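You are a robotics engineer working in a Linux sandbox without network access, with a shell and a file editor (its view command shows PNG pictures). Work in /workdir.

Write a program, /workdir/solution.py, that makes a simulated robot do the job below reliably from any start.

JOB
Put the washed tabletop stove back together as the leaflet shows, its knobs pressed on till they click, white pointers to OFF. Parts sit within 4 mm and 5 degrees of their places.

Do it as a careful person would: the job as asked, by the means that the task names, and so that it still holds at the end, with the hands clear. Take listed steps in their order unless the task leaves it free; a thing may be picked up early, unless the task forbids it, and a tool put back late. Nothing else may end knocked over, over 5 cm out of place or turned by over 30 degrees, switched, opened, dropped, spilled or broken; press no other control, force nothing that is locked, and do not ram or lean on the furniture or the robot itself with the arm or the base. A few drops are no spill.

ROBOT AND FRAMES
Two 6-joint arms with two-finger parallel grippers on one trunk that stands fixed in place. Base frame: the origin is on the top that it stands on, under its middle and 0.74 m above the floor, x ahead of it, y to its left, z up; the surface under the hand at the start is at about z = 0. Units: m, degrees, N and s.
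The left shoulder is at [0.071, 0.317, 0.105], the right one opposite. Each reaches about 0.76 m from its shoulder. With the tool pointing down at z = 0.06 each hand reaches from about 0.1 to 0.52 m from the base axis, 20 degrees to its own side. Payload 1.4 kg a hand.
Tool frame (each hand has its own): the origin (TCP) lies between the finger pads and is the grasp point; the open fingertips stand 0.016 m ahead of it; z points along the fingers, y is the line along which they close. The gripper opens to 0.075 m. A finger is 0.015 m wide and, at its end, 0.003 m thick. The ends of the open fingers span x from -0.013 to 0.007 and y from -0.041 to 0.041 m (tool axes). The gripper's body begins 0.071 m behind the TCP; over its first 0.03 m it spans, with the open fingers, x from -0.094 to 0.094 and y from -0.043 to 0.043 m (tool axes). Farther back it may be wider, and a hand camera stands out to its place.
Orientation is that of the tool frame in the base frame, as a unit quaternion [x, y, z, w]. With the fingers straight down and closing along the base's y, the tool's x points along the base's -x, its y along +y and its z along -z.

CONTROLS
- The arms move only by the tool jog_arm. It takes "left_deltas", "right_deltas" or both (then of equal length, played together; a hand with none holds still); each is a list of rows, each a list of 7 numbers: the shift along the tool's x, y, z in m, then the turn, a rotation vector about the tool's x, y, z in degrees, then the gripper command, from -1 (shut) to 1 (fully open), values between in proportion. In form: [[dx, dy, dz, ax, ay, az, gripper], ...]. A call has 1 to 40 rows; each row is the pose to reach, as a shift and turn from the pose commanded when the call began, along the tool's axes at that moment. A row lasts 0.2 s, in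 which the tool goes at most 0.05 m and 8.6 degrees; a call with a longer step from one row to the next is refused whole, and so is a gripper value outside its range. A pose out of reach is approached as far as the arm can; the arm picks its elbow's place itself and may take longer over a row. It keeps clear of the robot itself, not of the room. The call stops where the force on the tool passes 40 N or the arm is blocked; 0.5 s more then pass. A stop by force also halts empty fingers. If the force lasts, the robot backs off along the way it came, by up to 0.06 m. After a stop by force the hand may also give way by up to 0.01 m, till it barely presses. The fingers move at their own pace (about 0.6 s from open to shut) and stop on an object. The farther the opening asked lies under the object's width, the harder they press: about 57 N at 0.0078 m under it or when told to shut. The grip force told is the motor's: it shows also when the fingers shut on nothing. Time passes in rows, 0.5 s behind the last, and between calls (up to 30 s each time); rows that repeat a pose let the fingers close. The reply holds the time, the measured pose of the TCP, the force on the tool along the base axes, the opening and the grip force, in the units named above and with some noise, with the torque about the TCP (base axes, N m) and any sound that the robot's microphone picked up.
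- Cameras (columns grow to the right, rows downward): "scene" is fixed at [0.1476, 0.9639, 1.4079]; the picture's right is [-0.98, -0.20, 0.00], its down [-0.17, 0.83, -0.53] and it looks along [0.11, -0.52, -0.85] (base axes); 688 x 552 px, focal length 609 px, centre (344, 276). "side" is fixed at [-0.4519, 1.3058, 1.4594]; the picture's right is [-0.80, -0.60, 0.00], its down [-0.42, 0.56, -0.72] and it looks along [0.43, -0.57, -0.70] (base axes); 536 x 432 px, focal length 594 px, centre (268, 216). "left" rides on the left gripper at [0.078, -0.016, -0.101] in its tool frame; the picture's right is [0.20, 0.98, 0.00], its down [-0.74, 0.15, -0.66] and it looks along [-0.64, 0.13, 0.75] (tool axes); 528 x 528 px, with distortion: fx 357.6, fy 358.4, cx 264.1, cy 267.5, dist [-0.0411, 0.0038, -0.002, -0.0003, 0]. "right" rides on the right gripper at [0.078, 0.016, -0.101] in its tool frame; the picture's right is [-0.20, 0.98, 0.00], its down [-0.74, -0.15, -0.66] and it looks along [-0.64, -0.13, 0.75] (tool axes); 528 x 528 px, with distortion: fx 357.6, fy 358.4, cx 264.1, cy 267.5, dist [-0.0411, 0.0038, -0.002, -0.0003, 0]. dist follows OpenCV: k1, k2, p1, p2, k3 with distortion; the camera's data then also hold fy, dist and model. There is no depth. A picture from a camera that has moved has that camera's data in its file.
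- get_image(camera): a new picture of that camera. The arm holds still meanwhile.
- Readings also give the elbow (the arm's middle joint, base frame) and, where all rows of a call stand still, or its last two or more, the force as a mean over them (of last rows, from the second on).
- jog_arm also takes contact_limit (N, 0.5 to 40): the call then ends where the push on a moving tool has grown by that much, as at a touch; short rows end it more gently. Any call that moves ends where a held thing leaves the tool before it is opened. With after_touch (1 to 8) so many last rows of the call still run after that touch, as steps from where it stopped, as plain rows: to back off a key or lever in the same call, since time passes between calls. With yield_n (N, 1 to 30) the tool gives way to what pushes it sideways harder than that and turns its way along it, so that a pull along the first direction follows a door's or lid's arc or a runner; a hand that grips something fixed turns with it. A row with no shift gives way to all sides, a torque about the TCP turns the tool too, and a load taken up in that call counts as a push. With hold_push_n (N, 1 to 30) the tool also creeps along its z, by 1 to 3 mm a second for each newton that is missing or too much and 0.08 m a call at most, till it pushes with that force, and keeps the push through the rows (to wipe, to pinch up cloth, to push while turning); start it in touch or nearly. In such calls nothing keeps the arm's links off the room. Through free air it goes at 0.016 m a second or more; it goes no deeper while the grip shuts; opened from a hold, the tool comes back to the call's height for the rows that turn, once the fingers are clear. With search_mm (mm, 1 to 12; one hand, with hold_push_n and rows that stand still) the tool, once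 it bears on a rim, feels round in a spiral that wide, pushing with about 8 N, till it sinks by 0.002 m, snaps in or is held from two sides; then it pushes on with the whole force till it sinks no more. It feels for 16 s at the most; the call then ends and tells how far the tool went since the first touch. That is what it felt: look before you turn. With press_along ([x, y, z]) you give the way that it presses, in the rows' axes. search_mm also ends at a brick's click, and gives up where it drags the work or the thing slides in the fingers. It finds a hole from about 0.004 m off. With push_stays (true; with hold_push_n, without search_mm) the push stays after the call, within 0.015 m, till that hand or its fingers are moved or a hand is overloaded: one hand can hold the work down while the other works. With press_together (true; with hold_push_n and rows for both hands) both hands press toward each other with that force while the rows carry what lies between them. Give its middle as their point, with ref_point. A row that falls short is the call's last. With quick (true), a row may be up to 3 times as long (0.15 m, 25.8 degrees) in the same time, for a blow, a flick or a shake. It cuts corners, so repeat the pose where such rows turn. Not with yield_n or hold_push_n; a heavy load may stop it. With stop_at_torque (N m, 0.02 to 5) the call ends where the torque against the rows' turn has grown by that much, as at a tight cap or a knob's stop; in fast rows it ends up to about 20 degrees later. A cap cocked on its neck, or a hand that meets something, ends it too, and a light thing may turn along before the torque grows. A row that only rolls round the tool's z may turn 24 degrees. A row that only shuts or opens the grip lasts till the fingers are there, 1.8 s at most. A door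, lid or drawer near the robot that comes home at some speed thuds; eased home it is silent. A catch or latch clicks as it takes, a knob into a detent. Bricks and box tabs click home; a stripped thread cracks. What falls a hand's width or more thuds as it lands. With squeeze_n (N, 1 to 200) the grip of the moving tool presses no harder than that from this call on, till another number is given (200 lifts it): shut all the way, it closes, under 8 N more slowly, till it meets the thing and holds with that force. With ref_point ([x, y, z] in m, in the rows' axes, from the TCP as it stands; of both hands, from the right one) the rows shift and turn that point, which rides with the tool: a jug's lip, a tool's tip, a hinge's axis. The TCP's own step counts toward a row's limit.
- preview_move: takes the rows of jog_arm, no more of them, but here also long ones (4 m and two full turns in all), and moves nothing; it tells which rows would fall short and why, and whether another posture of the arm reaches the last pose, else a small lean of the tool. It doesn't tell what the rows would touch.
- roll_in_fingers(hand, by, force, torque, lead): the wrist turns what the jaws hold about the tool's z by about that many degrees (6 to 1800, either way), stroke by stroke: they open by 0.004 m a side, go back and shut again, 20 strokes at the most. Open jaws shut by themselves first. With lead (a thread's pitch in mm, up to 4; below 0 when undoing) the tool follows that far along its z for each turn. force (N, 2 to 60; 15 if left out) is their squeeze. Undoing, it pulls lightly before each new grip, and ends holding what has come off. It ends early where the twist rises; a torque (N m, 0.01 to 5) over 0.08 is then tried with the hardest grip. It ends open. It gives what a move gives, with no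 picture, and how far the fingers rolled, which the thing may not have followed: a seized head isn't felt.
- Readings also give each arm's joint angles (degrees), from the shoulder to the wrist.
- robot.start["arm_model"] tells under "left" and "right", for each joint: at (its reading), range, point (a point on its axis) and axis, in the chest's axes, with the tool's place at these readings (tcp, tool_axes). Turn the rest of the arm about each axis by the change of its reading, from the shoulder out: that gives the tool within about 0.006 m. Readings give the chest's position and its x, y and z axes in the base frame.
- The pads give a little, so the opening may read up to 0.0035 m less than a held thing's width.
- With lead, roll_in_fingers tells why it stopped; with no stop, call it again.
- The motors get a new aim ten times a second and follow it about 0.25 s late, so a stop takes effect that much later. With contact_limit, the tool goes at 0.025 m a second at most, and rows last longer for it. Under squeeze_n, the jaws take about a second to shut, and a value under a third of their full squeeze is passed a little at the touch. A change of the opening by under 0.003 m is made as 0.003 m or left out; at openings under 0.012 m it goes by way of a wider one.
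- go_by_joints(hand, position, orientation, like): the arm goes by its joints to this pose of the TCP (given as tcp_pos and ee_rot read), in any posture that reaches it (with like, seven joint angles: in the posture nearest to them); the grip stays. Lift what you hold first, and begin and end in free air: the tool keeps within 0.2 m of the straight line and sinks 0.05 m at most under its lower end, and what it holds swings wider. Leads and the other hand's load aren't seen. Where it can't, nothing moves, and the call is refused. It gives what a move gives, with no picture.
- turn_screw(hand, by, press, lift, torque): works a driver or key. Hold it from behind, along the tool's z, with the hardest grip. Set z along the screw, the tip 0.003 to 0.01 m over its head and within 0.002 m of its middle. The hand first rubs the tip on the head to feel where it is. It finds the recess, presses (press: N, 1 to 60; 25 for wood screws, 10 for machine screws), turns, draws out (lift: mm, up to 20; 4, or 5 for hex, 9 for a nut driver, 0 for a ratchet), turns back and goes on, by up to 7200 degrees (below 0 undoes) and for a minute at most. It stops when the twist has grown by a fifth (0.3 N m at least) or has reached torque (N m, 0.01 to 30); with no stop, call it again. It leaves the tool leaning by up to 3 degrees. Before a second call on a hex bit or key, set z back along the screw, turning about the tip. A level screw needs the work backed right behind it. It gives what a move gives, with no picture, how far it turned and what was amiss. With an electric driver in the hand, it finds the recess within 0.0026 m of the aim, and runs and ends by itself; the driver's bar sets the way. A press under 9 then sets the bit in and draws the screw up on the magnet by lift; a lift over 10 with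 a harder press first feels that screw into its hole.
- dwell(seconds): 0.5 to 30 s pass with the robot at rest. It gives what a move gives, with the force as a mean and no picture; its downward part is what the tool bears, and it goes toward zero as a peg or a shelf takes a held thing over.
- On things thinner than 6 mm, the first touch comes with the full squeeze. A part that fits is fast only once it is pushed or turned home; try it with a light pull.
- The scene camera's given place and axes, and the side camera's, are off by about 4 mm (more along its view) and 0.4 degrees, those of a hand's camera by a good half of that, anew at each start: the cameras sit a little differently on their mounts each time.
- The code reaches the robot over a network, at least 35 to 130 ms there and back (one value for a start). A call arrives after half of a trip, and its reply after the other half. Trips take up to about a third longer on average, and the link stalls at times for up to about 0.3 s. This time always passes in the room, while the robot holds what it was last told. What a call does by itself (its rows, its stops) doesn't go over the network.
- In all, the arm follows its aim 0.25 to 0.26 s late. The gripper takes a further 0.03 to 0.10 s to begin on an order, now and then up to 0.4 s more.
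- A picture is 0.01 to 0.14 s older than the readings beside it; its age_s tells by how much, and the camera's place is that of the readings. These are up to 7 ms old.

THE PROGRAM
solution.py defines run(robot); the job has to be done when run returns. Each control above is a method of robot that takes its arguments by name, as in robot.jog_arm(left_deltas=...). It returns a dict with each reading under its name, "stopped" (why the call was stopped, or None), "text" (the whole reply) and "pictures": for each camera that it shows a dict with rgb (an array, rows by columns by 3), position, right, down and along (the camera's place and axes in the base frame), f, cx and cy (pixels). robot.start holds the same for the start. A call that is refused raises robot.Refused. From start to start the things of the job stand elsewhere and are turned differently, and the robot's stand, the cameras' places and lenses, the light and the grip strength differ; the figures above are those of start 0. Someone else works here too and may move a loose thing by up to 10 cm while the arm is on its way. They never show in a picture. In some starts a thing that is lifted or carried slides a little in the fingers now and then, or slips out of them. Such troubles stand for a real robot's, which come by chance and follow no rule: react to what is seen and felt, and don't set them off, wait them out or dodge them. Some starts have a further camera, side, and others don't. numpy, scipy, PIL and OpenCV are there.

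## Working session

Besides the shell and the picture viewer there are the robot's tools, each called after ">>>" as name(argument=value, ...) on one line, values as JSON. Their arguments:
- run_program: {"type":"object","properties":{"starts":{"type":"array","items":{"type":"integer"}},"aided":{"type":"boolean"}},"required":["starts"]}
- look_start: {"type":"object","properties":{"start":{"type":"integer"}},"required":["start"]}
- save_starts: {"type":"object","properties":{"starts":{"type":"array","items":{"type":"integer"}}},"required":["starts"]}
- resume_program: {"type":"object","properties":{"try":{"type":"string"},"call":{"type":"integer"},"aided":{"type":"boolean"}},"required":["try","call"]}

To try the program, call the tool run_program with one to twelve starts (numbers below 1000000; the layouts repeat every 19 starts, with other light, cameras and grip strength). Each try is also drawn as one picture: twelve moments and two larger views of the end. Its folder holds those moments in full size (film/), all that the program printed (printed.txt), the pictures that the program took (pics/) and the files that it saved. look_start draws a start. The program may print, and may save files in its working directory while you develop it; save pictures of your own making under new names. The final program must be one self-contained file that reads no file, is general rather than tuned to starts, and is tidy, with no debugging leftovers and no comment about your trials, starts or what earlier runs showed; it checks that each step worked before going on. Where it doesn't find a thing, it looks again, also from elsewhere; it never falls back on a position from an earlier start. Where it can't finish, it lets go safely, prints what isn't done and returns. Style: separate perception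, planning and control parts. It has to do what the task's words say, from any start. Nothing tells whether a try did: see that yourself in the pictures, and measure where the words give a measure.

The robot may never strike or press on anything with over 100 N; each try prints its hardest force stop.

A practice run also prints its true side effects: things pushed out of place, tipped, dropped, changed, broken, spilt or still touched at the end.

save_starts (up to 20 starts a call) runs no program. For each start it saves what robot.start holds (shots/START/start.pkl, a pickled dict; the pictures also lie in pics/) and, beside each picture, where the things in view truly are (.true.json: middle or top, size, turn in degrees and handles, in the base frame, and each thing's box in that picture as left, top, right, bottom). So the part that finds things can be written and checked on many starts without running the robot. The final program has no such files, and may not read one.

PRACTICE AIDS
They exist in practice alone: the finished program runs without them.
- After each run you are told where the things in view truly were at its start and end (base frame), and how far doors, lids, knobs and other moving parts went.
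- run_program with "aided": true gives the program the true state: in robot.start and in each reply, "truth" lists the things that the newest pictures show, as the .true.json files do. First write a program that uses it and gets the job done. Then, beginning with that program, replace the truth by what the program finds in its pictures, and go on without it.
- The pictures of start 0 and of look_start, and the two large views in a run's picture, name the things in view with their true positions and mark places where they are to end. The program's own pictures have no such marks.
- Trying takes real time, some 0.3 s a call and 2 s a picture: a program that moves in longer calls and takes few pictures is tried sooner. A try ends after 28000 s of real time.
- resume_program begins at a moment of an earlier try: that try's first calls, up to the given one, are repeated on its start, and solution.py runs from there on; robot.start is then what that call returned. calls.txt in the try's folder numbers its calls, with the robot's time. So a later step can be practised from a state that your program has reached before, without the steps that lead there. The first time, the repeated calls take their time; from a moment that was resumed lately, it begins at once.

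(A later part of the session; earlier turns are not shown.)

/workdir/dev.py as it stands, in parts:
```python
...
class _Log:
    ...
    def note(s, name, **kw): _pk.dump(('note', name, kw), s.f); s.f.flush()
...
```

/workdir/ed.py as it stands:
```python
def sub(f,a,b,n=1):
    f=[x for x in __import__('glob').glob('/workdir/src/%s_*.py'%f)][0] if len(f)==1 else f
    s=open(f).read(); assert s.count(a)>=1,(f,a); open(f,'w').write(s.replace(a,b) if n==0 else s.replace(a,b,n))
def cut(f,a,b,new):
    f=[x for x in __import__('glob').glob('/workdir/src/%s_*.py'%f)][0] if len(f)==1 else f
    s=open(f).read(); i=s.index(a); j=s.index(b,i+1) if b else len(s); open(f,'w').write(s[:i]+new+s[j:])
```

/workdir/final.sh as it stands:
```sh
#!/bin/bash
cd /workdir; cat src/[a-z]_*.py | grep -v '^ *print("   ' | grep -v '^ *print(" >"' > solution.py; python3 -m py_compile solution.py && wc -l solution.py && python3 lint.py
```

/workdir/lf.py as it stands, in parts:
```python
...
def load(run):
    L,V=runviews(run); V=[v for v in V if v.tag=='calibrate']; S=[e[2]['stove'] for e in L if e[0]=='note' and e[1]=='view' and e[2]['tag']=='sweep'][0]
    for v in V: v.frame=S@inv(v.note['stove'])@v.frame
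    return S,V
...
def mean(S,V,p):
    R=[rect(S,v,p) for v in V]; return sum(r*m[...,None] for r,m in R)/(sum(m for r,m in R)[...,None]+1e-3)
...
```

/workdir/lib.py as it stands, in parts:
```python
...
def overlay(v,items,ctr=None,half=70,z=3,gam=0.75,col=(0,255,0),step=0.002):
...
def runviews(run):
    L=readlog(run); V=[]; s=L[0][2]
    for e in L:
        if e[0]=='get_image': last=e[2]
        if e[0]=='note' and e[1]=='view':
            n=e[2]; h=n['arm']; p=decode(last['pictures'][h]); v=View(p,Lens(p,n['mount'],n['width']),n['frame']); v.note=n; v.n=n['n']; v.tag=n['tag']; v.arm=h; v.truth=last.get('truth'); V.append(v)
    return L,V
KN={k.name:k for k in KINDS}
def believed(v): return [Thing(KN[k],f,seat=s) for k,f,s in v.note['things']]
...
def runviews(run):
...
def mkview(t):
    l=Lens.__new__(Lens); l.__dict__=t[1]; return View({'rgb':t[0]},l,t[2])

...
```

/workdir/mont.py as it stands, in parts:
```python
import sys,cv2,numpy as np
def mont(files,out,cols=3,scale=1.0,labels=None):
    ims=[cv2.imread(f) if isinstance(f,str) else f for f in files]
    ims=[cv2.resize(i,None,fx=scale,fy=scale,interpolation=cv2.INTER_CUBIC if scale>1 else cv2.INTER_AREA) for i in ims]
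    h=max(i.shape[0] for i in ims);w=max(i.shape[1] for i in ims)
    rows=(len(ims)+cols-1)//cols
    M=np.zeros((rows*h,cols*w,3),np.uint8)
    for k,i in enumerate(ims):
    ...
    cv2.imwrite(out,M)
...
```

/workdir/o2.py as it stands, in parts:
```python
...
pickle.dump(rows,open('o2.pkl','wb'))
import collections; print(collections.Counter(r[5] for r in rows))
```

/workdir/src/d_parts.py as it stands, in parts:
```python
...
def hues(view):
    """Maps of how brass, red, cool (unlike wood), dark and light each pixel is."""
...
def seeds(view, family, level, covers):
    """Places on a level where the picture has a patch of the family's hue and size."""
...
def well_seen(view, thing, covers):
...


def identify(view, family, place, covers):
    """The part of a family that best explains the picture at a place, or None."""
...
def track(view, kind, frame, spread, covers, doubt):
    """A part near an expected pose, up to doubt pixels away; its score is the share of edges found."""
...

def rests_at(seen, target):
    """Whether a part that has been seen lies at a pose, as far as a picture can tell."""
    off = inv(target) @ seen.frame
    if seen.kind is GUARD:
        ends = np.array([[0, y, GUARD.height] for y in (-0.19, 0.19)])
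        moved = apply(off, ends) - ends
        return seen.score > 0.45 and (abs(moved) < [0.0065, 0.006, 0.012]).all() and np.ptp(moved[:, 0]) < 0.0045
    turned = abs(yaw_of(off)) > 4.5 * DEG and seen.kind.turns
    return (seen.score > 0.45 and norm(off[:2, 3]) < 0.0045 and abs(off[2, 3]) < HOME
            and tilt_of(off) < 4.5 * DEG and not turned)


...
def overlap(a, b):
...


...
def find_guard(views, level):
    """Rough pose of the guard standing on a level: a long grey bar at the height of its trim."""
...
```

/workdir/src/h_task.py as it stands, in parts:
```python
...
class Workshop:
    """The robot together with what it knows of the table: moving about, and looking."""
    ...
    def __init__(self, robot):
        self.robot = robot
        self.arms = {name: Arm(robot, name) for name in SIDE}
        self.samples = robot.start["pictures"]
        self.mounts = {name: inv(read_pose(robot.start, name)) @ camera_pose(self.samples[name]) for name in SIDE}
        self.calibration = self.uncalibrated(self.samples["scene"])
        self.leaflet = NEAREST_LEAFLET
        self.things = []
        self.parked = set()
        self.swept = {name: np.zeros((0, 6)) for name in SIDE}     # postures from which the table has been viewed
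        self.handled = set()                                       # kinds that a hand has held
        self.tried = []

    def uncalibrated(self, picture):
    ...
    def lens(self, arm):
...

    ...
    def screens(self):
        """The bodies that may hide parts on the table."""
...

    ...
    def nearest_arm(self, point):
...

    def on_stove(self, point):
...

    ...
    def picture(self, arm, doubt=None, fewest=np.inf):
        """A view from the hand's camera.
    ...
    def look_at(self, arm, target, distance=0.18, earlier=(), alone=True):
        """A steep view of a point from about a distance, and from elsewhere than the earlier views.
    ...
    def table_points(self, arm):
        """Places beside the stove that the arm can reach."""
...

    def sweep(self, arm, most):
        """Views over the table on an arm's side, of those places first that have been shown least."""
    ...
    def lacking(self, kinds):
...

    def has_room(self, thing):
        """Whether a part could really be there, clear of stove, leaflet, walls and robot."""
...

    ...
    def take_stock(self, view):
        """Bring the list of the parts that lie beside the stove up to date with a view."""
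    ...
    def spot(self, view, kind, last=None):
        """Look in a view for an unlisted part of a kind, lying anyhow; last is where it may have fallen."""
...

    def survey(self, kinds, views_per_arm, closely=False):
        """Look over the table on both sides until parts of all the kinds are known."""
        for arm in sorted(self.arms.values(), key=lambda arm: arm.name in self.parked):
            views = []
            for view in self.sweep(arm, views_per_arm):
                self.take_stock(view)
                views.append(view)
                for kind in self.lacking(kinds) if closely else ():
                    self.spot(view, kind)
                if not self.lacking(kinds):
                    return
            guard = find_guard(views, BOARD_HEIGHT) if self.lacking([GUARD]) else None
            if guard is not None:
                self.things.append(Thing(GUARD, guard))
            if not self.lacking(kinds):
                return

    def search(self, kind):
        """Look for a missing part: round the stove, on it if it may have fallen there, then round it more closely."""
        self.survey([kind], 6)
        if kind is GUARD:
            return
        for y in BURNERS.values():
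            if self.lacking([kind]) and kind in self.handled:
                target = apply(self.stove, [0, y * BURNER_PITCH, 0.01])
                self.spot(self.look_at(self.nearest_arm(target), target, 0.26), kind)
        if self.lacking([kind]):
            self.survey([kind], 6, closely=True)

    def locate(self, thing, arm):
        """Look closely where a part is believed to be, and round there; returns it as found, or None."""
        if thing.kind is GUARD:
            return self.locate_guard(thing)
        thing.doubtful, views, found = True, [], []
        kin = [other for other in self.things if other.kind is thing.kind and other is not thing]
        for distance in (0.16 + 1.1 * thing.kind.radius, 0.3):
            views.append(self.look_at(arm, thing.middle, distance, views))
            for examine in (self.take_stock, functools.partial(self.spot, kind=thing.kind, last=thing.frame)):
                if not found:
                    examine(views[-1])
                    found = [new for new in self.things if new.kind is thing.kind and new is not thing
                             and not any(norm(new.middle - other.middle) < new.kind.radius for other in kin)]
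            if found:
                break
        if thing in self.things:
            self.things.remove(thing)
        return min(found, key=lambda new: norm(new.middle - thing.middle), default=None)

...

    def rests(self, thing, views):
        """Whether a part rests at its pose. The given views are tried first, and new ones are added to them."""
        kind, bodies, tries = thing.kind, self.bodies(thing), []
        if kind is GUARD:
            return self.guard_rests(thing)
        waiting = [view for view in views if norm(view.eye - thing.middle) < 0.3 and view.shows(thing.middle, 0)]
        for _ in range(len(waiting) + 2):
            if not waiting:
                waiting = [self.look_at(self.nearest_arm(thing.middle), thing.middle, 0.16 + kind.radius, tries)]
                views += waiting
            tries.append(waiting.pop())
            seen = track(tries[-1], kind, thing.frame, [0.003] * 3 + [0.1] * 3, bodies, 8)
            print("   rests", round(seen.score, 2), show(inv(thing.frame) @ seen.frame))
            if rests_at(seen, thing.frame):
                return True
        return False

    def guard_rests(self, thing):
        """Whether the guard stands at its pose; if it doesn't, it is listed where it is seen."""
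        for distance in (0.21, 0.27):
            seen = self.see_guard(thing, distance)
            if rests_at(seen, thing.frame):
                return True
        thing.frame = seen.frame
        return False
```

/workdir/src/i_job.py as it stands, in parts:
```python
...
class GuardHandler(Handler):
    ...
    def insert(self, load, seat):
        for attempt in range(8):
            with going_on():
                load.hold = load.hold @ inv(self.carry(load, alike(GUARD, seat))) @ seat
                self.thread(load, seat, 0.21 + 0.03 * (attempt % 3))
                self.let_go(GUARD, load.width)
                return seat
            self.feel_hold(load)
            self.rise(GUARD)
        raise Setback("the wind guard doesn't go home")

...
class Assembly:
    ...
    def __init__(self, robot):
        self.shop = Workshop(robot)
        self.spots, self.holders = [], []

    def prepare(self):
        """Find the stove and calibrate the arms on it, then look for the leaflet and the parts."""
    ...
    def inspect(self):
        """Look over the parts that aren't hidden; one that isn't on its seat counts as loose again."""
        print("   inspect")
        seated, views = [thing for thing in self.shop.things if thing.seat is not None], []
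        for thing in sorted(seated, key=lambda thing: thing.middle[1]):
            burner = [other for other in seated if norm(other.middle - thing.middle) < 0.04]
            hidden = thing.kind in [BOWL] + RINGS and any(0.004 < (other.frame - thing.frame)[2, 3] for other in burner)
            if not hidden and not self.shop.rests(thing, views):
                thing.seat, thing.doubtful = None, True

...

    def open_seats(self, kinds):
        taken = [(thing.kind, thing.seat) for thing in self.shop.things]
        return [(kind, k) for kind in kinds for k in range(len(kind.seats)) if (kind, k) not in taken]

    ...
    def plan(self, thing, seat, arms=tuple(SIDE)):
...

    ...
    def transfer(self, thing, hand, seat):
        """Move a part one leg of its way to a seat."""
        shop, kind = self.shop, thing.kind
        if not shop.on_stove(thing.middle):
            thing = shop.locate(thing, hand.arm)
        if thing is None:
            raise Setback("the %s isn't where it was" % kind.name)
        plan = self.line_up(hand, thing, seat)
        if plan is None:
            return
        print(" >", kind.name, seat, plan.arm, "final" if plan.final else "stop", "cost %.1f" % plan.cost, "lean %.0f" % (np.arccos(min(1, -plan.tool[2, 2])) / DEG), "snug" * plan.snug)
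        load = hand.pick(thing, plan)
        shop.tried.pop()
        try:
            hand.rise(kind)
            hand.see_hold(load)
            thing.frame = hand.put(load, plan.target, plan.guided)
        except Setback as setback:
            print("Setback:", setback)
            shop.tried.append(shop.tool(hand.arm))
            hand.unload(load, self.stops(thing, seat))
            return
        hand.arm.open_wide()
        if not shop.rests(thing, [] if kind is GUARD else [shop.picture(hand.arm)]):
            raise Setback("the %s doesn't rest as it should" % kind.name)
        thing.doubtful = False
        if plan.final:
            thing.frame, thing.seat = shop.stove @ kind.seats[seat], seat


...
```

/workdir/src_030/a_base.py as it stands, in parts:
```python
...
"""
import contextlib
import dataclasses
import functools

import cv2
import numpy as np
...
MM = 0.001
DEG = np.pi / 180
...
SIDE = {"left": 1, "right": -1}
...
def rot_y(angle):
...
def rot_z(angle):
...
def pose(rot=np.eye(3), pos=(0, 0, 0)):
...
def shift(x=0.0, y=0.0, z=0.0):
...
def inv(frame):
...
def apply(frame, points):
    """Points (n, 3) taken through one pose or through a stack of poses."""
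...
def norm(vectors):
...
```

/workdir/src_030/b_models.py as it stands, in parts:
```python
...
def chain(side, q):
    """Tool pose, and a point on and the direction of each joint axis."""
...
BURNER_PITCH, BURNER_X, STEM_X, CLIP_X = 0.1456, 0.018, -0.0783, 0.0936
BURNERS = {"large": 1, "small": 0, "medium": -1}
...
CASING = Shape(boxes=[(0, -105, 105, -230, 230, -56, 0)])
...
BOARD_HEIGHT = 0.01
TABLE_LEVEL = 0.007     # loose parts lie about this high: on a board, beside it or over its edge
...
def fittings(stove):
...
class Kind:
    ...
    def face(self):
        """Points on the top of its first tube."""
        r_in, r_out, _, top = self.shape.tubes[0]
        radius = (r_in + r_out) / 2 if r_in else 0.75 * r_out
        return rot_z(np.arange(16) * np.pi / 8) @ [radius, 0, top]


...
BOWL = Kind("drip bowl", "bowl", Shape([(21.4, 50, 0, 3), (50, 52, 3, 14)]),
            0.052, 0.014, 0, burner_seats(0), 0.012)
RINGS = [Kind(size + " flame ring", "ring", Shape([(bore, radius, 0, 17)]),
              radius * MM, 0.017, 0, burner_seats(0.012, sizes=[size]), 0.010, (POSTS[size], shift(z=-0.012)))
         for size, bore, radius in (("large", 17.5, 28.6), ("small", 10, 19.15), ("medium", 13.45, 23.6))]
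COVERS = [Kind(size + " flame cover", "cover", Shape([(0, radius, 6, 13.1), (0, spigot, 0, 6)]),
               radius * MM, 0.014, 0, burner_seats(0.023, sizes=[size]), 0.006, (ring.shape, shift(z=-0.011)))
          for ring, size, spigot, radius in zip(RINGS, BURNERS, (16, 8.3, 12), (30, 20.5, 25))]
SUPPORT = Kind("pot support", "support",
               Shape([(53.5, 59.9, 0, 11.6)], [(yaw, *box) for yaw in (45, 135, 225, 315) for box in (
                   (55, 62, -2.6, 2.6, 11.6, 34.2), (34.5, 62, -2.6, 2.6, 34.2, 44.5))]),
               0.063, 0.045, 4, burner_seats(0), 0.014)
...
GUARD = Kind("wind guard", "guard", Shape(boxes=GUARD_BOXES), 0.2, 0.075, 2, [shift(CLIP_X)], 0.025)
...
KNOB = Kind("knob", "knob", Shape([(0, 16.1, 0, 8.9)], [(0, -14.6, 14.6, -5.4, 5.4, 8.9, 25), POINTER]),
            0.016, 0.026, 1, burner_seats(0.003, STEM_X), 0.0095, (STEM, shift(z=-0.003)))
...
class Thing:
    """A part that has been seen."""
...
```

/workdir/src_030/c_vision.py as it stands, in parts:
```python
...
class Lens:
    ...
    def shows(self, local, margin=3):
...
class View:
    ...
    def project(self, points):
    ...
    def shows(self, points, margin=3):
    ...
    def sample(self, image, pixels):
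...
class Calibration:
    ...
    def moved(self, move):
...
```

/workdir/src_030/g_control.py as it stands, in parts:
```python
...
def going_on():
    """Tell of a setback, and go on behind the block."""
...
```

View /workdir/v/a.png

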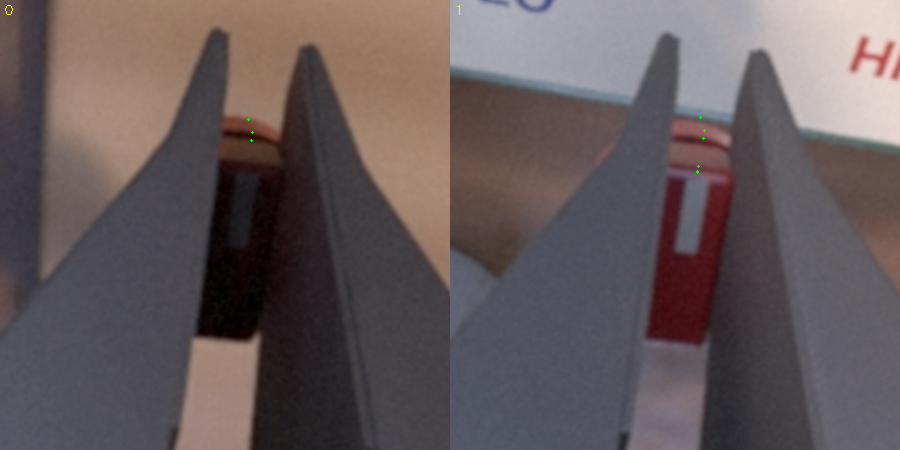

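```bash
cd /workdir; export OMP_NUM_THREADS=1; cat > e1.py <<'E'
from ed import *
sub('b','''        """Points on the top of its first tube."""
        r_in, r_out, _, top = self.shape.tubes[0]
        radius = (r_in + r_out) / 2 if r_in else 0.75 * r_out
        return rot_z(np.arange(16) * np.pi / 8) @ [radius, 0, top]
''','''        """Points that show its hue: on the top of its first tube, or within a ring, whose top mirrors the room."""
        r_in, r_out, bottom, top = self.shape.tubes[0]
        radius = (r_in + r_out) / 2 if r_in else 0.75 * r_out
        return rot_z(np.arange(16) * np.pi / 8) @ [radius, 0, (bottom + top) / 2 if self.family == "ring" else top]
''')
sub('d','''def rests_at(seen, target):
    """Whether a part that has been seen lies at a pose, as far as a picture can tell."""''','''def rests_at(seen, target, slack):
    """Whether a part that has been seen lies at a pose as far as a picture can tell, and no more than slack aside."""''')
sub('d','''(abs(moved) < [0.0065, 0.006, 0.012]).all() and np.ptp(moved[:, 0]) < 0.0045''','''(abs(moved) < [0.0065, 0.006, 0.012]).all() and np.ptp(moved[:, 0]) < slack''')
sub('d','norm(off[:2, 3]) < 0.0045 and','norm(off[:2, 3]) < slack and')
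sub('h','''    def rests(self, thing, views):''','''    def rests(self, thing, views, slack):''')
sub('h','''            return self.guard_rests(thing)''','''            return self.guard_rests(thing, slack)''')
sub('h','''def guard_rests(self, thing):''','''def guard_rests(self, thing, slack):''')
sub('h','rests_at(seen, thing.frame)','rests_at(seen, thing.frame, slack)',0)
sub('i','''        self.spots, self.holders = [], []
''','''        self.spots, self.holders = [], []
        self.misses = collections.Counter()     # how often a part of a kind didn't rest on its seat
''')
sub('a','import contextlib\n','import collections\nimport contextlib\n')
sub('i','''not self.shop.rests(thing, views):''','''not self.shop.rests(thing, views, self.slack(thing.kind, 3)):''')
sub('i','''    def open_seats(self, kinds):''','''    def slack(self, kind, checks=0):
        """How far off its seat a part may seem to be.

        Only the supports have enough play to miss their places, so they are held to less. That eases with
        each miss and each check passed, in case it is the camera that errs.
        """
        return min(0.0022 + 0.0004 * (self.misses[kind] + checks), 0.0045) if kind is SUPPORT else 0.0045

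    def open_seats(self, kinds):''')
sub('i','''        if not shop.rests(thing, [] if kind is GUARD else [shop.picture(hand.arm)]):
            raise''','''        views = [] if kind is GUARD else [shop.picture(hand.arm)]
        if not shop.rests(thing, views, self.slack(kind) if plan.final else 0.008):
            self.misses[kind] += plan.final
            raise''')
sub('i','for attempt in range(8):','for attempt in range(12):')
cut('h','''    def survey(self, kinds''','''    def locate(self, thing, arm)''','''    def survey(self, kinds, views_per_arm, closely=False):
        """Look over the table on both sides until parts of all the kinds are known; returns the views."""
        views = {name: [] for name in SIDE}
        for arm in sorted(self.arms.values(), key=lambda arm: arm.name in self.parked):
            for view in self.sweep(arm, views_per_arm) if self.lacking(kinds) else ():
                self.take_stock(view)
                views[arm.name].append(view)
                for kind in self.lacking(kinds) if closely else ():
                    self.spot(view, kind)
                if not self.lacking(kinds):
                    break
            guard = find_guard(views[arm.name], BOARD_HEIGHT) if GUARD in self.lacking(kinds) else None
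            if guard is not None:
                self.things.append(Thing(GUARD, guard))
        return sum(views.values(), [])

    def hints(self, views, kind):
        """Places within reach where views have a patch like a kind that nothing accounts for, the likeliest first."""
        places = np.vstack([seeds(view, kind.family, TABLE_LEVEL, self.screens()) for view in views] + [np.zeros((0, 3))])
        table = np.vstack([self.table_points(arm) for arm in self.arms.values()])
        for place in places[np.argsort(-(norm(places[:, None] - places) < 0.015).sum(1))]:
            thing = Thing(kind, shift(*place))
            if (norm(table - place).min() < 0.03 and self.has_room(thing)
                    and not any(overlap(thing, other) for other in self.things + self.hinted)):
                self.hinted.append(thing)
                yield place

    def search(self, kind):
        """Look for a missing part: over the table, closely at hints, on the stove if it may have fallen there,
        and over the table again for any edge that fits."""
        views = self.survey([kind], 6)
        if kind is GUARD or not self.lacking([kind]):
            return
        burners = apply(self.stove, [[0, y * BURNER_PITCH, 0.01] for y in BURNERS.values()])
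        for place in itertools.chain(itertools.islice(self.hints(views, kind), 4), burners[:3 * (kind in self.handled)]):
            with going_on():
                view = self.look_at(self.nearest_arm(place), place, 0.26 if self.on_stove(place) else 0.2)
                self.take_stock(view)
                if self.lacking([kind]):
                    self.spot(view, kind)
            if not self.lacking([kind]):
                return
        self.survey([kind], 6, closely=True)

''')
sub('a','import functools\n','import functools\nimport itertools\n')
sub('h','''        self.tried = []
''','''        self.hinted = []                                           # patches that have had a close look
        self.tried = []
''')
E
python3 e1.py; ./final.sh; cat > t.py <<'E'
from lib import *
L,V=runviews('030_start500')
v=[v for v in V if v.n==256][0] if any(v.n==256 for v in V) else [v for v in V if v.n<=256][-1]
w=Workshop.__new__(Workshop); w.things=believed(v); st=v.note['stove']; Workshop.stove=property(lambda s:st); w.leaflet=pose(rot_y(30*DEG),(0.19,0,-0.053))
class A:
    def __init__(s,side): s.side=side
w.arms={'left':A(1),'right':A(-1)}
for a,b in ((200,256),(262,312)):
    vs=[x for x in V if x.tag=='sweep' and a<x.n<=b][:12]; print([x.n for x in vs])
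    for K in (RINGS[1],KNOB,COVERS[0],BOWL,SUPPORT):
        w.hinted=[]; print(K.name,[np.round(p[:2]*1e3).astype(int).tolist() for p in w.hints(vs,K)][:6],len(w.hinted))
f=[t for t in believed([v for v in V if v.n==490][0]) if t.kind is RINGS[1]][0].frame;K=RINGS[1]
for v in V:
    if v.n in (60,70,82,178,246,252,266,306,312,330,377,419,435,443,482,484,492):
        sd=seeds(v,'ring',TABLE_LEVEL,[]); d=norm(sd-f[:3,3]); r=identify(v,'ring',sd[d.argmin()],[]); print(v.n,r and (r.kind.name[:5],round(r.score,2),round(norm(r.frame[:3,3]-f[:3,3])*1e3)),end='; ')
E
python3 t.py
```

```text
2819 solution.py
long 2258 122
long 2274 121
[205, 207, 209, 211, 213, 215, 218, 220, 223, 225, 227, 229]
small flame ring [[535, 491], [-18, 754]] 2
knob [[314, 745], [137, 752], [268, 782], [200, 763], [260, 752], [283, 725]] 6
large flame cover [[332, 778], [465, -137], [522, -173], [35, 769], [137, 748], [253, 740]] 13
drip bowl [[309, 742], [199, -287], [331, 551], [364, -143], [220, -147]] 5
pot support [[461, 742], [533, 655], [235, 782], [-21, 775], [196, -281], [183, -167]] 6
[264, 266, 268, 270, 272, 274, 277, 279, 281, 283, 285, 287]
small flame ring [[3, 745], [531, 491]] 2
knob [[320, 746], [137, 761], [185, 767]] 3
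large flame cover [[36, 763], [165, -246], [-12, 712], [319, -179], [338, 779], [495, 713]] 12
drip bowl [[121, -347], [123, 346], [221, 359], [204, 568], [302, 737], [164, 773]] 11
pot support [[-12, 763], [234, 535], [531, 671], [363, 722], [353, 350], [230, 353]] 6
60 ('small', np.float64(0.67), 2); 70 None; 82 None; 178 ('small', np.float64(0.63), 1); 246 None; 252 None; 266 ('small', np.float64(0.6), 2); 306 None; 312 None; 330 None; 377 None; 419 None; 435 ('small', np.float64(0.63), 2); 443 None; 482 ('small', np.float64(0.74), 2); 484 ('small', np.float64(0.83), 2); 492 ('small', np.float64(0.77), 3); 
```

```bash
cd /workdir; export OMP_NUM_THREADS=1; cat > e1.py <<'E'
from ed import *
sub('h','''            guard = find_guard(views[arm.name], BOARD_HEIGHT) if GUARD in self.lacking(kinds) else None
            if guard is not None:
                self.things.append(Thing(GUARD, guard))
''','''            if views[arm.name] and GUARD in self.lacking(kinds):
                guard = find_guard(views[arm.name], BOARD_HEIGHT)
                self.things += [] if guard is None else [Thing(GUARD, guard)]
''')
sub('h','''        places = np.vstack([seeds(view, kind.family, TABLE_LEVEL, self.screens()) for view in views] + [np.zeros((0, 3))])
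''','''        places = np.reshape([place for view in views for place in seeds(view, kind.family, TABLE_LEVEL, self.screens())],
                            (-1, 3))
''')
sub('h','''        burners = apply(self.stove, [[0, y * BURNER_PITCH, 0.01] for y in BURNERS.values()])
        for place in itertools.chain(itertools.islice(self.hints(views, kind), 4), burners[:3 * (kind in self.handled)]):
''','''        burners = [apply(self.stove, [0, y * BURNER_PITCH, 0.01]) for y in BURNERS.values() if kind in self.handled]
        for place in itertools.chain(itertools.islice(self.hints(views, kind), 4), burners):
''')
E
python3 e1.py; ./final.sh; awk '$1>=300 && $1<=400' runs/026_start305/dev.txt | cut -c1-130; cat > t.py <<'E'
from lib import *
L,V=runviews('026_start305')
ims=[]
for v in V:
    if 300<=v.n<=365:
        r=[t for t in believed(v) if t.kind is COVERS[1]]
        if r and v.shows(r[0].middle,0):
            print(v.n,v.tag,r[0].frame[:3,3]*1e3,norm(r[0].middle-v.eye))
            im=overlay(v,[],r[0].middle,70,2.2); cv2.putText(im,str(v.n),(30,14),0,0.45,(0,255,255),1); ims.append(im)
mont(ims[:12],'v/a.png',6)
E
python3 t.py
```

```text
2820 solution.py
long 2258 121
302    rests 0.89 [ 0.7 -1.4 -0.3  0.1  0.2  0.1]
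306    under 0.83 [ 1.1  1.4 -0.3  0.1  0.  -0. ]
306  > small flame cover 0 right final cost 0.3 lean 8 
310    reach [1.4 0.2 0.1]
312    width 0.0394
314    hold 0.9 [ 0.2 -0.6 -0.3  0.3  0.  -0. ]
315   STOP 315 stopped in row 8 (right hand): the held thing left the tool; the commanded pose is now the measured one
315 Setback: the right arm was held up: stopped in row 8 (right hand): the held thing left the tool; the commanded pose is now the
325    under 0.87 [ 0.7  0.6 -0.3  0.1  0.1 -0. ]
325  > small flame cover 0 right final cost 3.4 lean 12 
331    reach [0.3 0.6 0.6]
333    width 0.0396
335    hold 0.79 [-2.  -0.3  0.2  0.2 -0.2 -0. ]
337    hold 0.92 [ 1.1  0.4 -0.2 -0.3  0.   0. ]
337    seat [-1.4  1.  -0.1] [-1.1  1.4  0.2]
346    down [-0.9 -0.5  1.7 -0.   0.2 -0.1]
346    down [-0.9 -0.5  1.7 -0.   0.2 -0.1]
350    rests 0.89 [-0.9 -0.9  1.6  0.4 -0.1  0. ]
354    under 0.86 [ 0.3  1.1  0.3  0.2 -0.1 -0. ]
354  > medium flame cover 0 right final cost 0.3 lean 0 
358    reach [-0.8 -1.5 -0.7]
360    width 0.0484
362    hold 0.92 [-1.1 -0.8  0.3 -0.1 -0.3 -0. ]
365    hold 0.9 [ 3.  -0.5  0.2  0.2 -0.   0. ]
365    seat [-0.4  1.8  0.5] [-0.6  1.   0.7]
374    down [ 0.9 -1.2  0.2  0.1 -0.  -0.1]
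374    down [ 0.9 -1.2  0.2  0.1 -0.  -0.1]
378    rests 0.78 [-1.   0.1  0.   1.1  0.  -0. ]
383    under 0.78 [0.7 0.2 0.2 0.2 0.3 0.1]
383  > pot support 2 left final cost 1.9 lean 24 
393    reach [-0.7 -0.4  0.5]
395    width 0.0058
397    hold 0.69 [ 1.   0.8  0.1 -0.2  0.3  0.2]
399    hold 0.8 [ 0.1 -0.  -0.3 -0.4  0.2 -0.4]
399    seat [-0.2  0.3  0.1] None
304 look_at [ 319.31 -468.11   10.34] 0.20770768311694085
306 hover_over [ 318.3  -468.56   11.4 ] 0.17662823169961392
314 see_hold [ 319.39 -467.21   11.07] 0.17336706488148443
321 look_at [ 298.57 -373.34    7.  ] 0.21094426974722705
323 look_at [ 312.95 -321.77    7.  ] 0.23664826122122573
325 hover_over [ 312.81 -320.55    7.17] 0.1806218707922452
335 see_hold [ 313.48 -320.01    6.91] 0.17910916768458512
350 transfer [322.88   2.45  79.22] 0.18076010862875122
```

View /workdir/v/a.png

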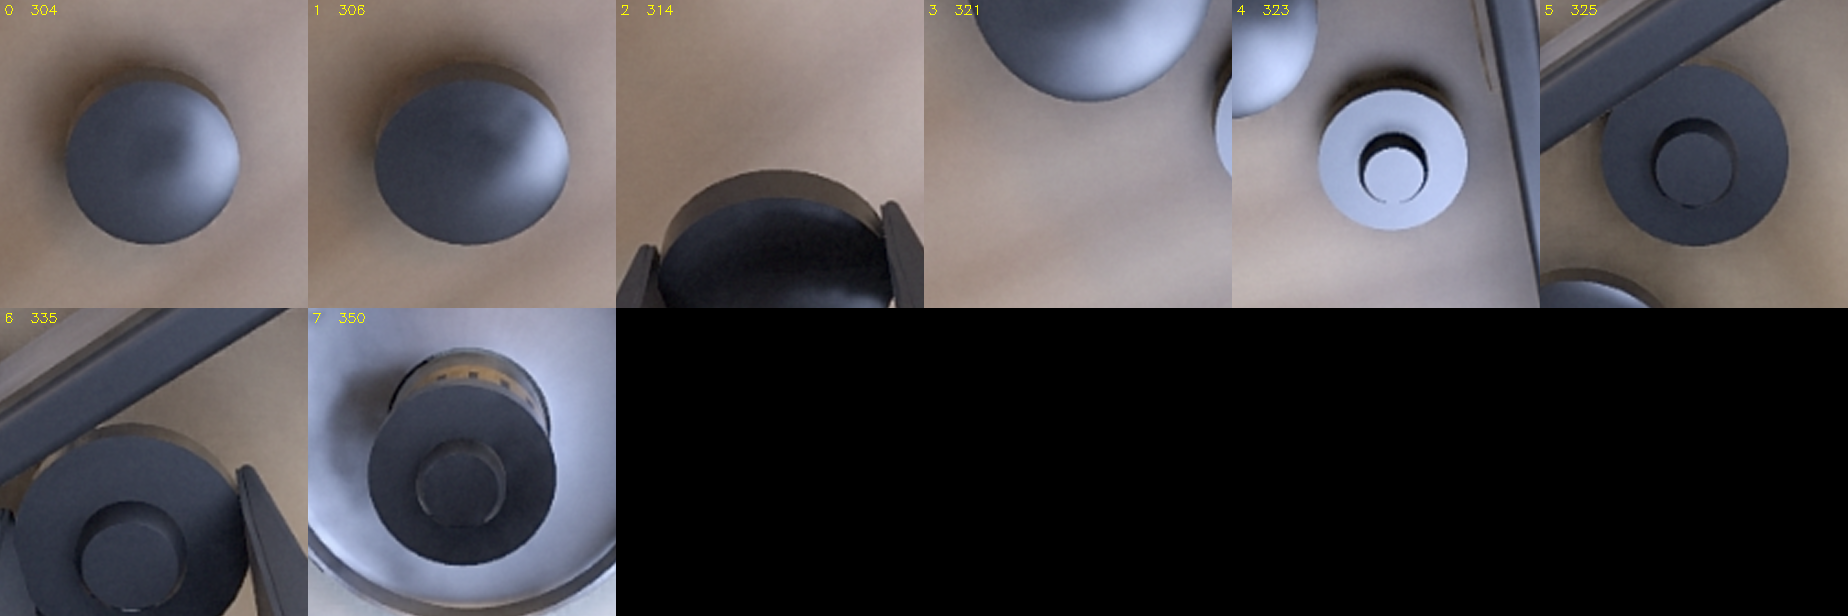

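```bash
cd /workdir; export OMP_NUM_THREADS=1; cat > t.py <<'E'
from lib import *
import pickle
D=[]
for run in ['026_start305','029_start331','029_start384','029_start387','029_start397','029_start402','030_start500','030_start503','030_start504','030_start507','030_start509']:
    L,V=runviews(run); cnt=collections.Counter()
    for v in V:
        if v.tag not in('look_at','hover_over','transfer'): continue
        B=believed(v); st=v.note['stove']
        for t in B:
            if t.kind.family not in('ring','cover') or norm(t.middle-v.eye)>0.33: continue
            if t.kind.family=='ring' and any(0.004 < (o.frame - t.frame)[2, 3] and norm(o.middle - t.middle) < 0.04 for o in B): continue
            up=run=='026_start305' and t.kind is COVERS[1] and v.n>320
            cov=[(CASING,st)]+fittings(st)+[(o.kind.shape,o.frame) for o in B if o is not t]
            t.score=1; key=t.kind.name,t.frame[2,3]>0.04,up
            if cnt[key]>=(12 if up else 3) or not well_seen(v,t,cov): continue
            s=track(v,t.kind,t.frame,[0.005]*3+[0.05]*3,cov,8)
            if s.score>0.6:
                cnt[key]+=1; D.append((run,v.n,t.kind.name,s.frame,up,(v.rgb.astype('u1'),v.lens.__dict__,v.frame)))
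    del L,V
pickle.dump(D,open('ud.pkl','wb')); print(len(D),sum(d[4] for d in D))
E
python3 t.py; cat > t2.py <<'E'
from lib import *
D=pickle.load(open('ud.pkl','rb')); prof=collections.defaultdict(list)
for run,n,k,f,up,vv in D:
    K=KN[k]; v=mkview(vv)
    if K.family!='ring': continue
    eye=apply(inv(f),v.eye); ang=np.arctan2(eye[1],eye[0])+np.linspace(-1,1,61); ob=np.arctan2(norm(eye[:2]),eye[2])/DEG
    z=np.arange(0.5,17,1)*MM; P=np.stack([K.radius*np.cos(ang)+0*z[:,None],K.radius*np.sin(ang)+0*z[:,None],0*ang+z[:,None]],-1)
    g=v.sample(hues(v)['dark'],v.project(apply(f,P))); r=(g-cv2.GaussianBlur(g,(15,1),4)).std(1)
    prof[k[:5],int(ob//15)*15].append(r)
for k,r in sorted(prof.items()): print(k,len(r),(np.mean(r,0)*1e3).round().astype(int))
E
python3 t2.py
```

```text
333 8
('large', 15) 9 [ 33  31  30  30  32  37  53  80 103 112 109  93  63  38  31  34  36]
('large', 30) 20 [ 45  41  39  38  38  39  48  86 126 138 137 130  94  47  35  43  47]
('large', 45) 9 [ 21  20  22  22  21  22  23  78 172 181 176 177 166  61  23  35  56]
('large', 60) 3 [ 26  22  24  23  23  23  26  51 162 174 173 171 170  91  30  29  36]
('mediu', 0) 2 [15 16 16 16 17 18 18 18 18 19 20 21 21 23 23 24 24]
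('mediu', 15) 12 [ 24  22  22  22  23  26  40  74 107 122 123 113  84  44  27  29  35]
('mediu', 30) 18 [ 26  20  19  18  18  20  30  85 152 162 159 158 128  47  23  27  38]
('mediu', 45) 12 [ 27  19  16  15  16  17  19  67 136 149 149 151 133  49  17  19  27]
('mediu', 60) 4 [ 20  19  21  20  20  20  20  41 149 157 153 152 150  77  23  24  50]
('small', 0) 4 [20 20 20 21 21 22 23 24 24 25 25 25 25 25 25 24 23]
('small', 15) 5 [ 15  16  17  17  18  23  41  75 101 110 111  99  65  35  25  27  30]
('small', 30) 22 [ 16  16  16  17  16  18  27  78 130 138 138 135 100  34  21  25  29]
('small', 45) 21 [ 19  18  18  18  19  19  22  67 146 157 157 158 141  56  19  21  28]
('small', 60) 8 [ 34  33  34  33  32  32  33  52 143 147 147 146 147  76  35  35  43]
```

```bash
cd /workdir; ls; wc -l src/*; cat build.sh final.sh; ls runs | tail -30
```

```text
__pycache__
build.sh
cal1.pkl
cal1.py
cal2.py
cal3.py
cal4.pkl
cal4.py
cal5.pkl
cal5.py
cal_004_start0.pkl
cal_004_start11.pkl
calls.py
det.py
det2.py
dev.py
dims.py
e1.py
ed.py
exp.py
extra_knobs.pkl
final.sh
g1.py
g10.py
g11.pkl
g11.py
g12.py
g2.py
g3.py
g4.py
g5.pkl
g5.py
g6.pkl
g6.py
g7.py
g8.py
g9.py
gs.pkl
gs.py
gs_data.py
gv.py
k14.pkl
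k14.py
k14b.py
k14c.py
kin.py
leaflets.pkl
lf.py
lf2.py
lf3.py
lf4.py
lib.py
lint.py
m0.py
m1.py
m2.pkl
m2.py
m3.py
meas.py
mont.py
o.py
o1.txt
o2.pkl
o2.py
o2.txt
o3.py
o4.pkl
o4.py
o5.pkl
o5.py
o6.py
only_guard.py
only_pick.py
pics
plan.py
probe.py
runs
shots
solution.py
src
src_016
src_018
src_020
src_026
src_029
src_030
st1.py
start0
t.py
t2.py
tail1.py
tail2.py
tail3.py
tail4.py
tr.py
ud.pkl
v
vis.py
   184 src/a_base.py
   263 src/b_models.py
   414 src/c_vision.py
   448 src/d_parts.py
   182 src/e_motion.py
   300 src/f_grasps.py
   179 src/g_control.py
   380 src/h_task.py
   488 src/i_job.py
  2838 total
#!/bin/bash
# build.sh [tail files]: solution.py from src, with optional dev tails
cd /workdir; cat src/[a-z]_*.py "$@" > solution.py; python3 -m py_compile solution.py && wc -l solution.py
#!/bin/bash
cd /workdir; cat src/[a-z]_*.py | grep -v '^ *print("   ' | grep -v '^ *print(" >"' > solution.py; python3 -m py_compile solution.py && wc -l solution.py && python3 lint.py
027_start309
027_start312
027_start314
027_start315
027_start317
027_start319
029_start331
029_start384
029_start387
029_start389
029_start392
029_start396
029_start397
029_start398
029_start400
029_start402
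029_start404
029_start412
030_start500
030_start501
030_start502
030_start503
030_start504
030_start505
030_start506
030_start507
030_start508
030_start509
030_start510
030_start511
```

```bash
cd /workdir; diff -ru src_030 src
```

```text
diff -ru src_030/a_base.py src/a_base.py
--- src_030/a_base.py	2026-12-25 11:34:39.245886601 +0000
+++ src/a_base.py	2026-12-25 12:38:39.091032018 +0000
@@ -3,9 +3,11 @@
 Sections: geometry, models, perception, planning, control, task.
 Lengths are in metres, angles in radians, poses are 4x4 matrices.
 """
+import collections
 import contextlib
 import dataclasses
 import functools
+import itertools
 
 import cv2
 import numpy as np
diff -ru src_030/b_models.py src/b_models.py
--- src_030/b_models.py	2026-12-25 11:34:39.246101811 +0000
+++ src/b_models.py	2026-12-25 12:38:39.081971969 +0000
@@ -210,10 +210,10 @@
 
     @property
     def face(self):
-        """Points on the top of its first tube."""
-        r_in, r_out, _, top = self.shape.tubes[0]
+        """Points that show its hue: on the top of its first tube, or within a ring, whose top mirrors the room."""
+        r_in, r_out, bottom, top = self.shape.tubes[0]
         radius = (r_in + r_out) / 2 if r_in else 0.75 * r_out
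-        return rot_z(np.arange(16) * np.pi / 8) @ [radius, 0, top]
+        return rot_z(np.arange(16) * np.pi / 8) @ [radius, 0, (bottom + top) / 2 if self.family == "ring" else top]
 
 
 def burner_seats(z, x=BURNER_X, sizes=BURNERS):
diff -ru src_030/d_parts.py src/d_parts.py
--- src_030/d_parts.py	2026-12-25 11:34:39.246077231 +0000
+++ src/d_parts.py	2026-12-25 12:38:39.084679229 +0000
@@ -269,15 +269,15 @@
     return seen
 
 
-def rests_at(seen, target):
-    """Whether a part that has been seen lies at a pose, as far as a picture can tell."""
+def rests_at(seen, target, slack):
+    """Whether a part that has been seen lies at a pose as far as a picture can tell, and no more than slack aside."""
     off = inv(target) @ seen.frame
     if seen.kind is GUARD:
         ends = np.array([[0, y, GUARD.height] for y in (-0.19, 0.19)])
         moved = apply(off, ends) - ends
-        return seen.score > 0.45 and (abs(moved) < [0.0065, 0.006, 0.012]).all() and np.ptp(moved[:, 0]) < 0.0045
+        return seen.score > 0.45 and (abs(moved) < [0.0065, 0.006, 0.012]).all() and np.ptp(moved[:, 0]) < slack
     turned = abs(yaw_of(off)) > 4.5 * DEG and seen.kind.turns
-    return (seen.score > 0.45 and norm(off[:2, 3]) < 0.0045 and abs(off[2, 3]) < HOME
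+    return (seen.score > 0.45 and norm(off[:2, 3]) < slack and abs(off[2, 3]) < HOME
             and tilt_of(off) < 4.5 * DEG and not turned)
 
 
diff -ru src_030/h_task.py src/h_task.py
--- src_030/h_task.py	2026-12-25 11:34:39.245953111 +0000
+++ src/h_task.py	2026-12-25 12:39:56.512777944 +0000
@@ -18,6 +18,7 @@
         self.parked = set()
         self.swept = {name: np.zeros((0, 6)) for name in SIDE}     # postures from which the table has been viewed
         self.handled = set()                                       # kinds that a hand has held
+        self.hinted = []                                           # patches that have had a close look
         self.tried = []
 
     def uncalibrated(self, picture):
@@ -271,33 +272,49 @@
             self.things.append(max(fits, key=lambda thing: thing.score))
 
     def survey(self, kinds, views_per_arm, closely=False):
-        """Look over the table on both sides until parts of all the kinds are known."""
+        """Look over the table on both sides until parts of all the kinds are known; returns the views."""
+        views = {name: [] for name in SIDE}
         for arm in sorted(self.arms.values(), key=lambda arm: arm.name in self.parked):
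-            views = []
-            for view in self.sweep(arm, views_per_arm):
+            for view in self.sweep(arm, views_per_arm) if self.lacking(kinds) else ():
                 self.take_stock(view)
-                views.append(view)
+                views[arm.name].append(view)
                 for kind in self.lacking(kinds) if closely else ():
                     self.spot(view, kind)
                 if not self.lacking(kinds):
-                    return
-            guard = find_guard(views, BOARD_HEIGHT) if self.lacking([GUARD]) else None
-            if guard is not None:
-                self.things.append(Thing(GUARD, guard))
-            if not self.lacking(kinds):
-                return
+                    break
+            if views[arm.name] and GUARD in self.lacking(kinds):
+                guard = find_guard(views[arm.name], BOARD_HEIGHT)
+                self.things += [] if guard is None else [Thing(GUARD, guard)]
+        return sum(views.values(), [])
+
+    def hints(self, views, kind):
+        """Places within reach where views have a patch like a kind that nothing accounts for, the likeliest first."""
+        places = np.reshape([place for view in views for place in seeds(view, kind.family, TABLE_LEVEL, self.screens())],
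+                            (-1, 3))
+        table = np.vstack([self.table_points(arm) for arm in self.arms.values()])
+        for place in places[np.argsort(-(norm(places[:, None] - places) < 0.015).sum(1))]:
+            thing = Thing(kind, shift(*place))
+            if (norm(table - place).min() < 0.03 and self.has_room(thing)
+                    and not any(overlap(thing, other) for other in self.things + self.hinted)):
+                self.hinted.append(thing)
+                yield place
 
     def search(self, kind):
-        """Look for a missing part: round the stove, on it if it may have fallen there, then round it more closely."""
-        self.survey([kind], 6)
-        if kind is GUARD:
+        """Look for a missing part: over the table, closely at hints, on the stove if it may have fallen there,
+        and over the table again for any edge that fits."""
+        views = self.survey([kind], 6)
+        if kind is GUARD or not self.lacking([kind]):
             return
-        for y in BURNERS.values():
-            if self.lacking([kind]) and kind in self.handled:
-                target = apply(self.stove, [0, y * BURNER_PITCH, 0.01])
-                self.spot(self.look_at(self.nearest_arm(target), target, 0.26), kind)
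-        if self.lacking([kind]):
-            self.survey([kind], 6, closely=True)
+        burners = [apply(self.stove, [0, y * BURNER_PITCH, 0.01]) for y in BURNERS.values() if kind in self.handled]
+        for place in itertools.chain(itertools.islice(self.hints(views, kind), 4), burners):
+            with going_on():
+                view = self.look_at(self.nearest_arm(place), place, 0.26 if self.on_stove(place) else 0.2)
+                self.take_stock(view)
+                if self.lacking([kind]):
+                    self.spot(view, kind)
+            if not self.lacking([kind]):
+                return
+        self.survey([kind], 6, closely=True)
 
     def locate(self, thing, arm):
         """Look closely where a part is believed to be, and round there; returns it as found, or None."""
@@ -336,11 +353,11 @@
         self.things.append(seen)
         return seen
 
-    def rests(self, thing, views):
+    def rests(self, thing, views, slack):
         """Whether a part rests at its pose. The given views are tried first, and new ones are added to them."""
         kind, bodies, tries = thing.kind, self.bodies(thing), []
         if kind is GUARD:
-            return self.guard_rests(thing)
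+            return self.guard_rests(thing, slack)
         waiting = [view for view in views if norm(view.eye - thing.middle) < 0.3 and view.shows(thing.middle, 0)]
         for _ in range(len(waiting) + 2):
             if not waiting:
@@ -349,15 +366,15 @@
             tries.append(waiting.pop())
             seen = track(tries[-1], kind, thing.frame, [0.003] * 3 + [0.1] * 3, bodies, 8)
             print("   rests", round(seen.score, 2), show(inv(thing.frame) @ seen.frame))
-            if rests_at(seen, thing.frame):
+            if rests_at(seen, thing.frame, slack):
                 return True
         return False
 
-    def guard_rests(self, thing):
+    def guard_rests(self, thing, slack):
         """Whether the guard stands at its pose; if it doesn't, it is listed where it is seen."""
         for distance in (0.21, 0.27):
             seen = self.see_guard(thing, distance)
-            if rests_at(seen, thing.frame):
+            if rests_at(seen, thing.frame, slack):
                 return True
         thing.frame = seen.frame
         return False
diff -ru src_030/i_job.py src/i_job.py
--- src_030/i_job.py	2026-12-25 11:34:39.246124421 +0000
+++ src/i_job.py	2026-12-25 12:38:39.090185638 +0000
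@@ -224,7 +224,7 @@
         return [functools.partial(self.touch_down, load)]
 
     def insert(self, load, seat):
-        for attempt in range(8):
+        for attempt in range(12):
             with going_on():
                 load.hold = load.hold @ inv(self.carry(load, alike(GUARD, seat))) @ seat
                 self.thread(load, seat, 0.21 + 0.03 * (attempt % 3))
@@ -302,6 +302,7 @@
     def __init__(self, robot):
         self.shop = Workshop(robot)
         self.spots, self.holders = [], []
+        self.misses = collections.Counter()     # how often a part of a kind didn't rest on its seat
 
     def prepare(self):
         """Find the stove and calibrate the arms on it, then look for the leaflet and the parts."""
@@ -338,7 +339,7 @@
         for thing in sorted(seated, key=lambda thing: thing.middle[1]):
             burner = [other for other in seated if norm(other.middle - thing.middle) < 0.04]
             hidden = thing.kind in [BOWL] + RINGS and any(0.004 < (other.frame - thing.frame)[2, 3] for other in burner)
-            if not hidden and not self.shop.rests(thing, views):
+            if not hidden and not self.shop.rests(thing, views, self.slack(thing.kind, 3)):
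                 thing.seat, thing.doubtful = None, True
 
     def finish(self):
@@ -349,6 +350,14 @@
         missing = [kind.name for kind, _ in self.open_seats(KINDS)]
         print("Not put on: %s." % ", ".join(missing) if missing else "The stove is back together.")
 
+    def slack(self, kind, checks=0):
+        """How far off its seat a part may seem to be.
+
+        Only the supports have enough play to miss their places, so they are held to less. That eases with
+        each miss and each check passed, in case it is the camera that errs.
+        """
+        return min(0.0022 + 0.0004 * (self.misses[kind] + checks), 0.0045) if kind is SUPPORT else 0.0045
+
     def open_seats(self, kinds):
         taken = [(thing.kind, thing.seat) for thing in self.shop.things]
         return [(kind, k) for kind in kinds for k in range(len(kind.seats)) if (kind, k) not in taken]
@@ -462,7 +471,9 @@
             hand.unload(load, self.stops(thing, seat))
             return
         hand.arm.open_wide()
-        if not shop.rests(thing, [] if kind is GUARD else [shop.picture(hand.arm)]):
+        views = [] if kind is GUARD else [shop.picture(hand.arm)]
+        if not shop.rests(thing, views, self.slack(kind) if plan.final else 0.008):
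+            self.misses[kind] += plan.final
             raise Setback("the %s doesn't rest as it should" % kind.name)
         thing.doubtful = False
         if plan.final:
```

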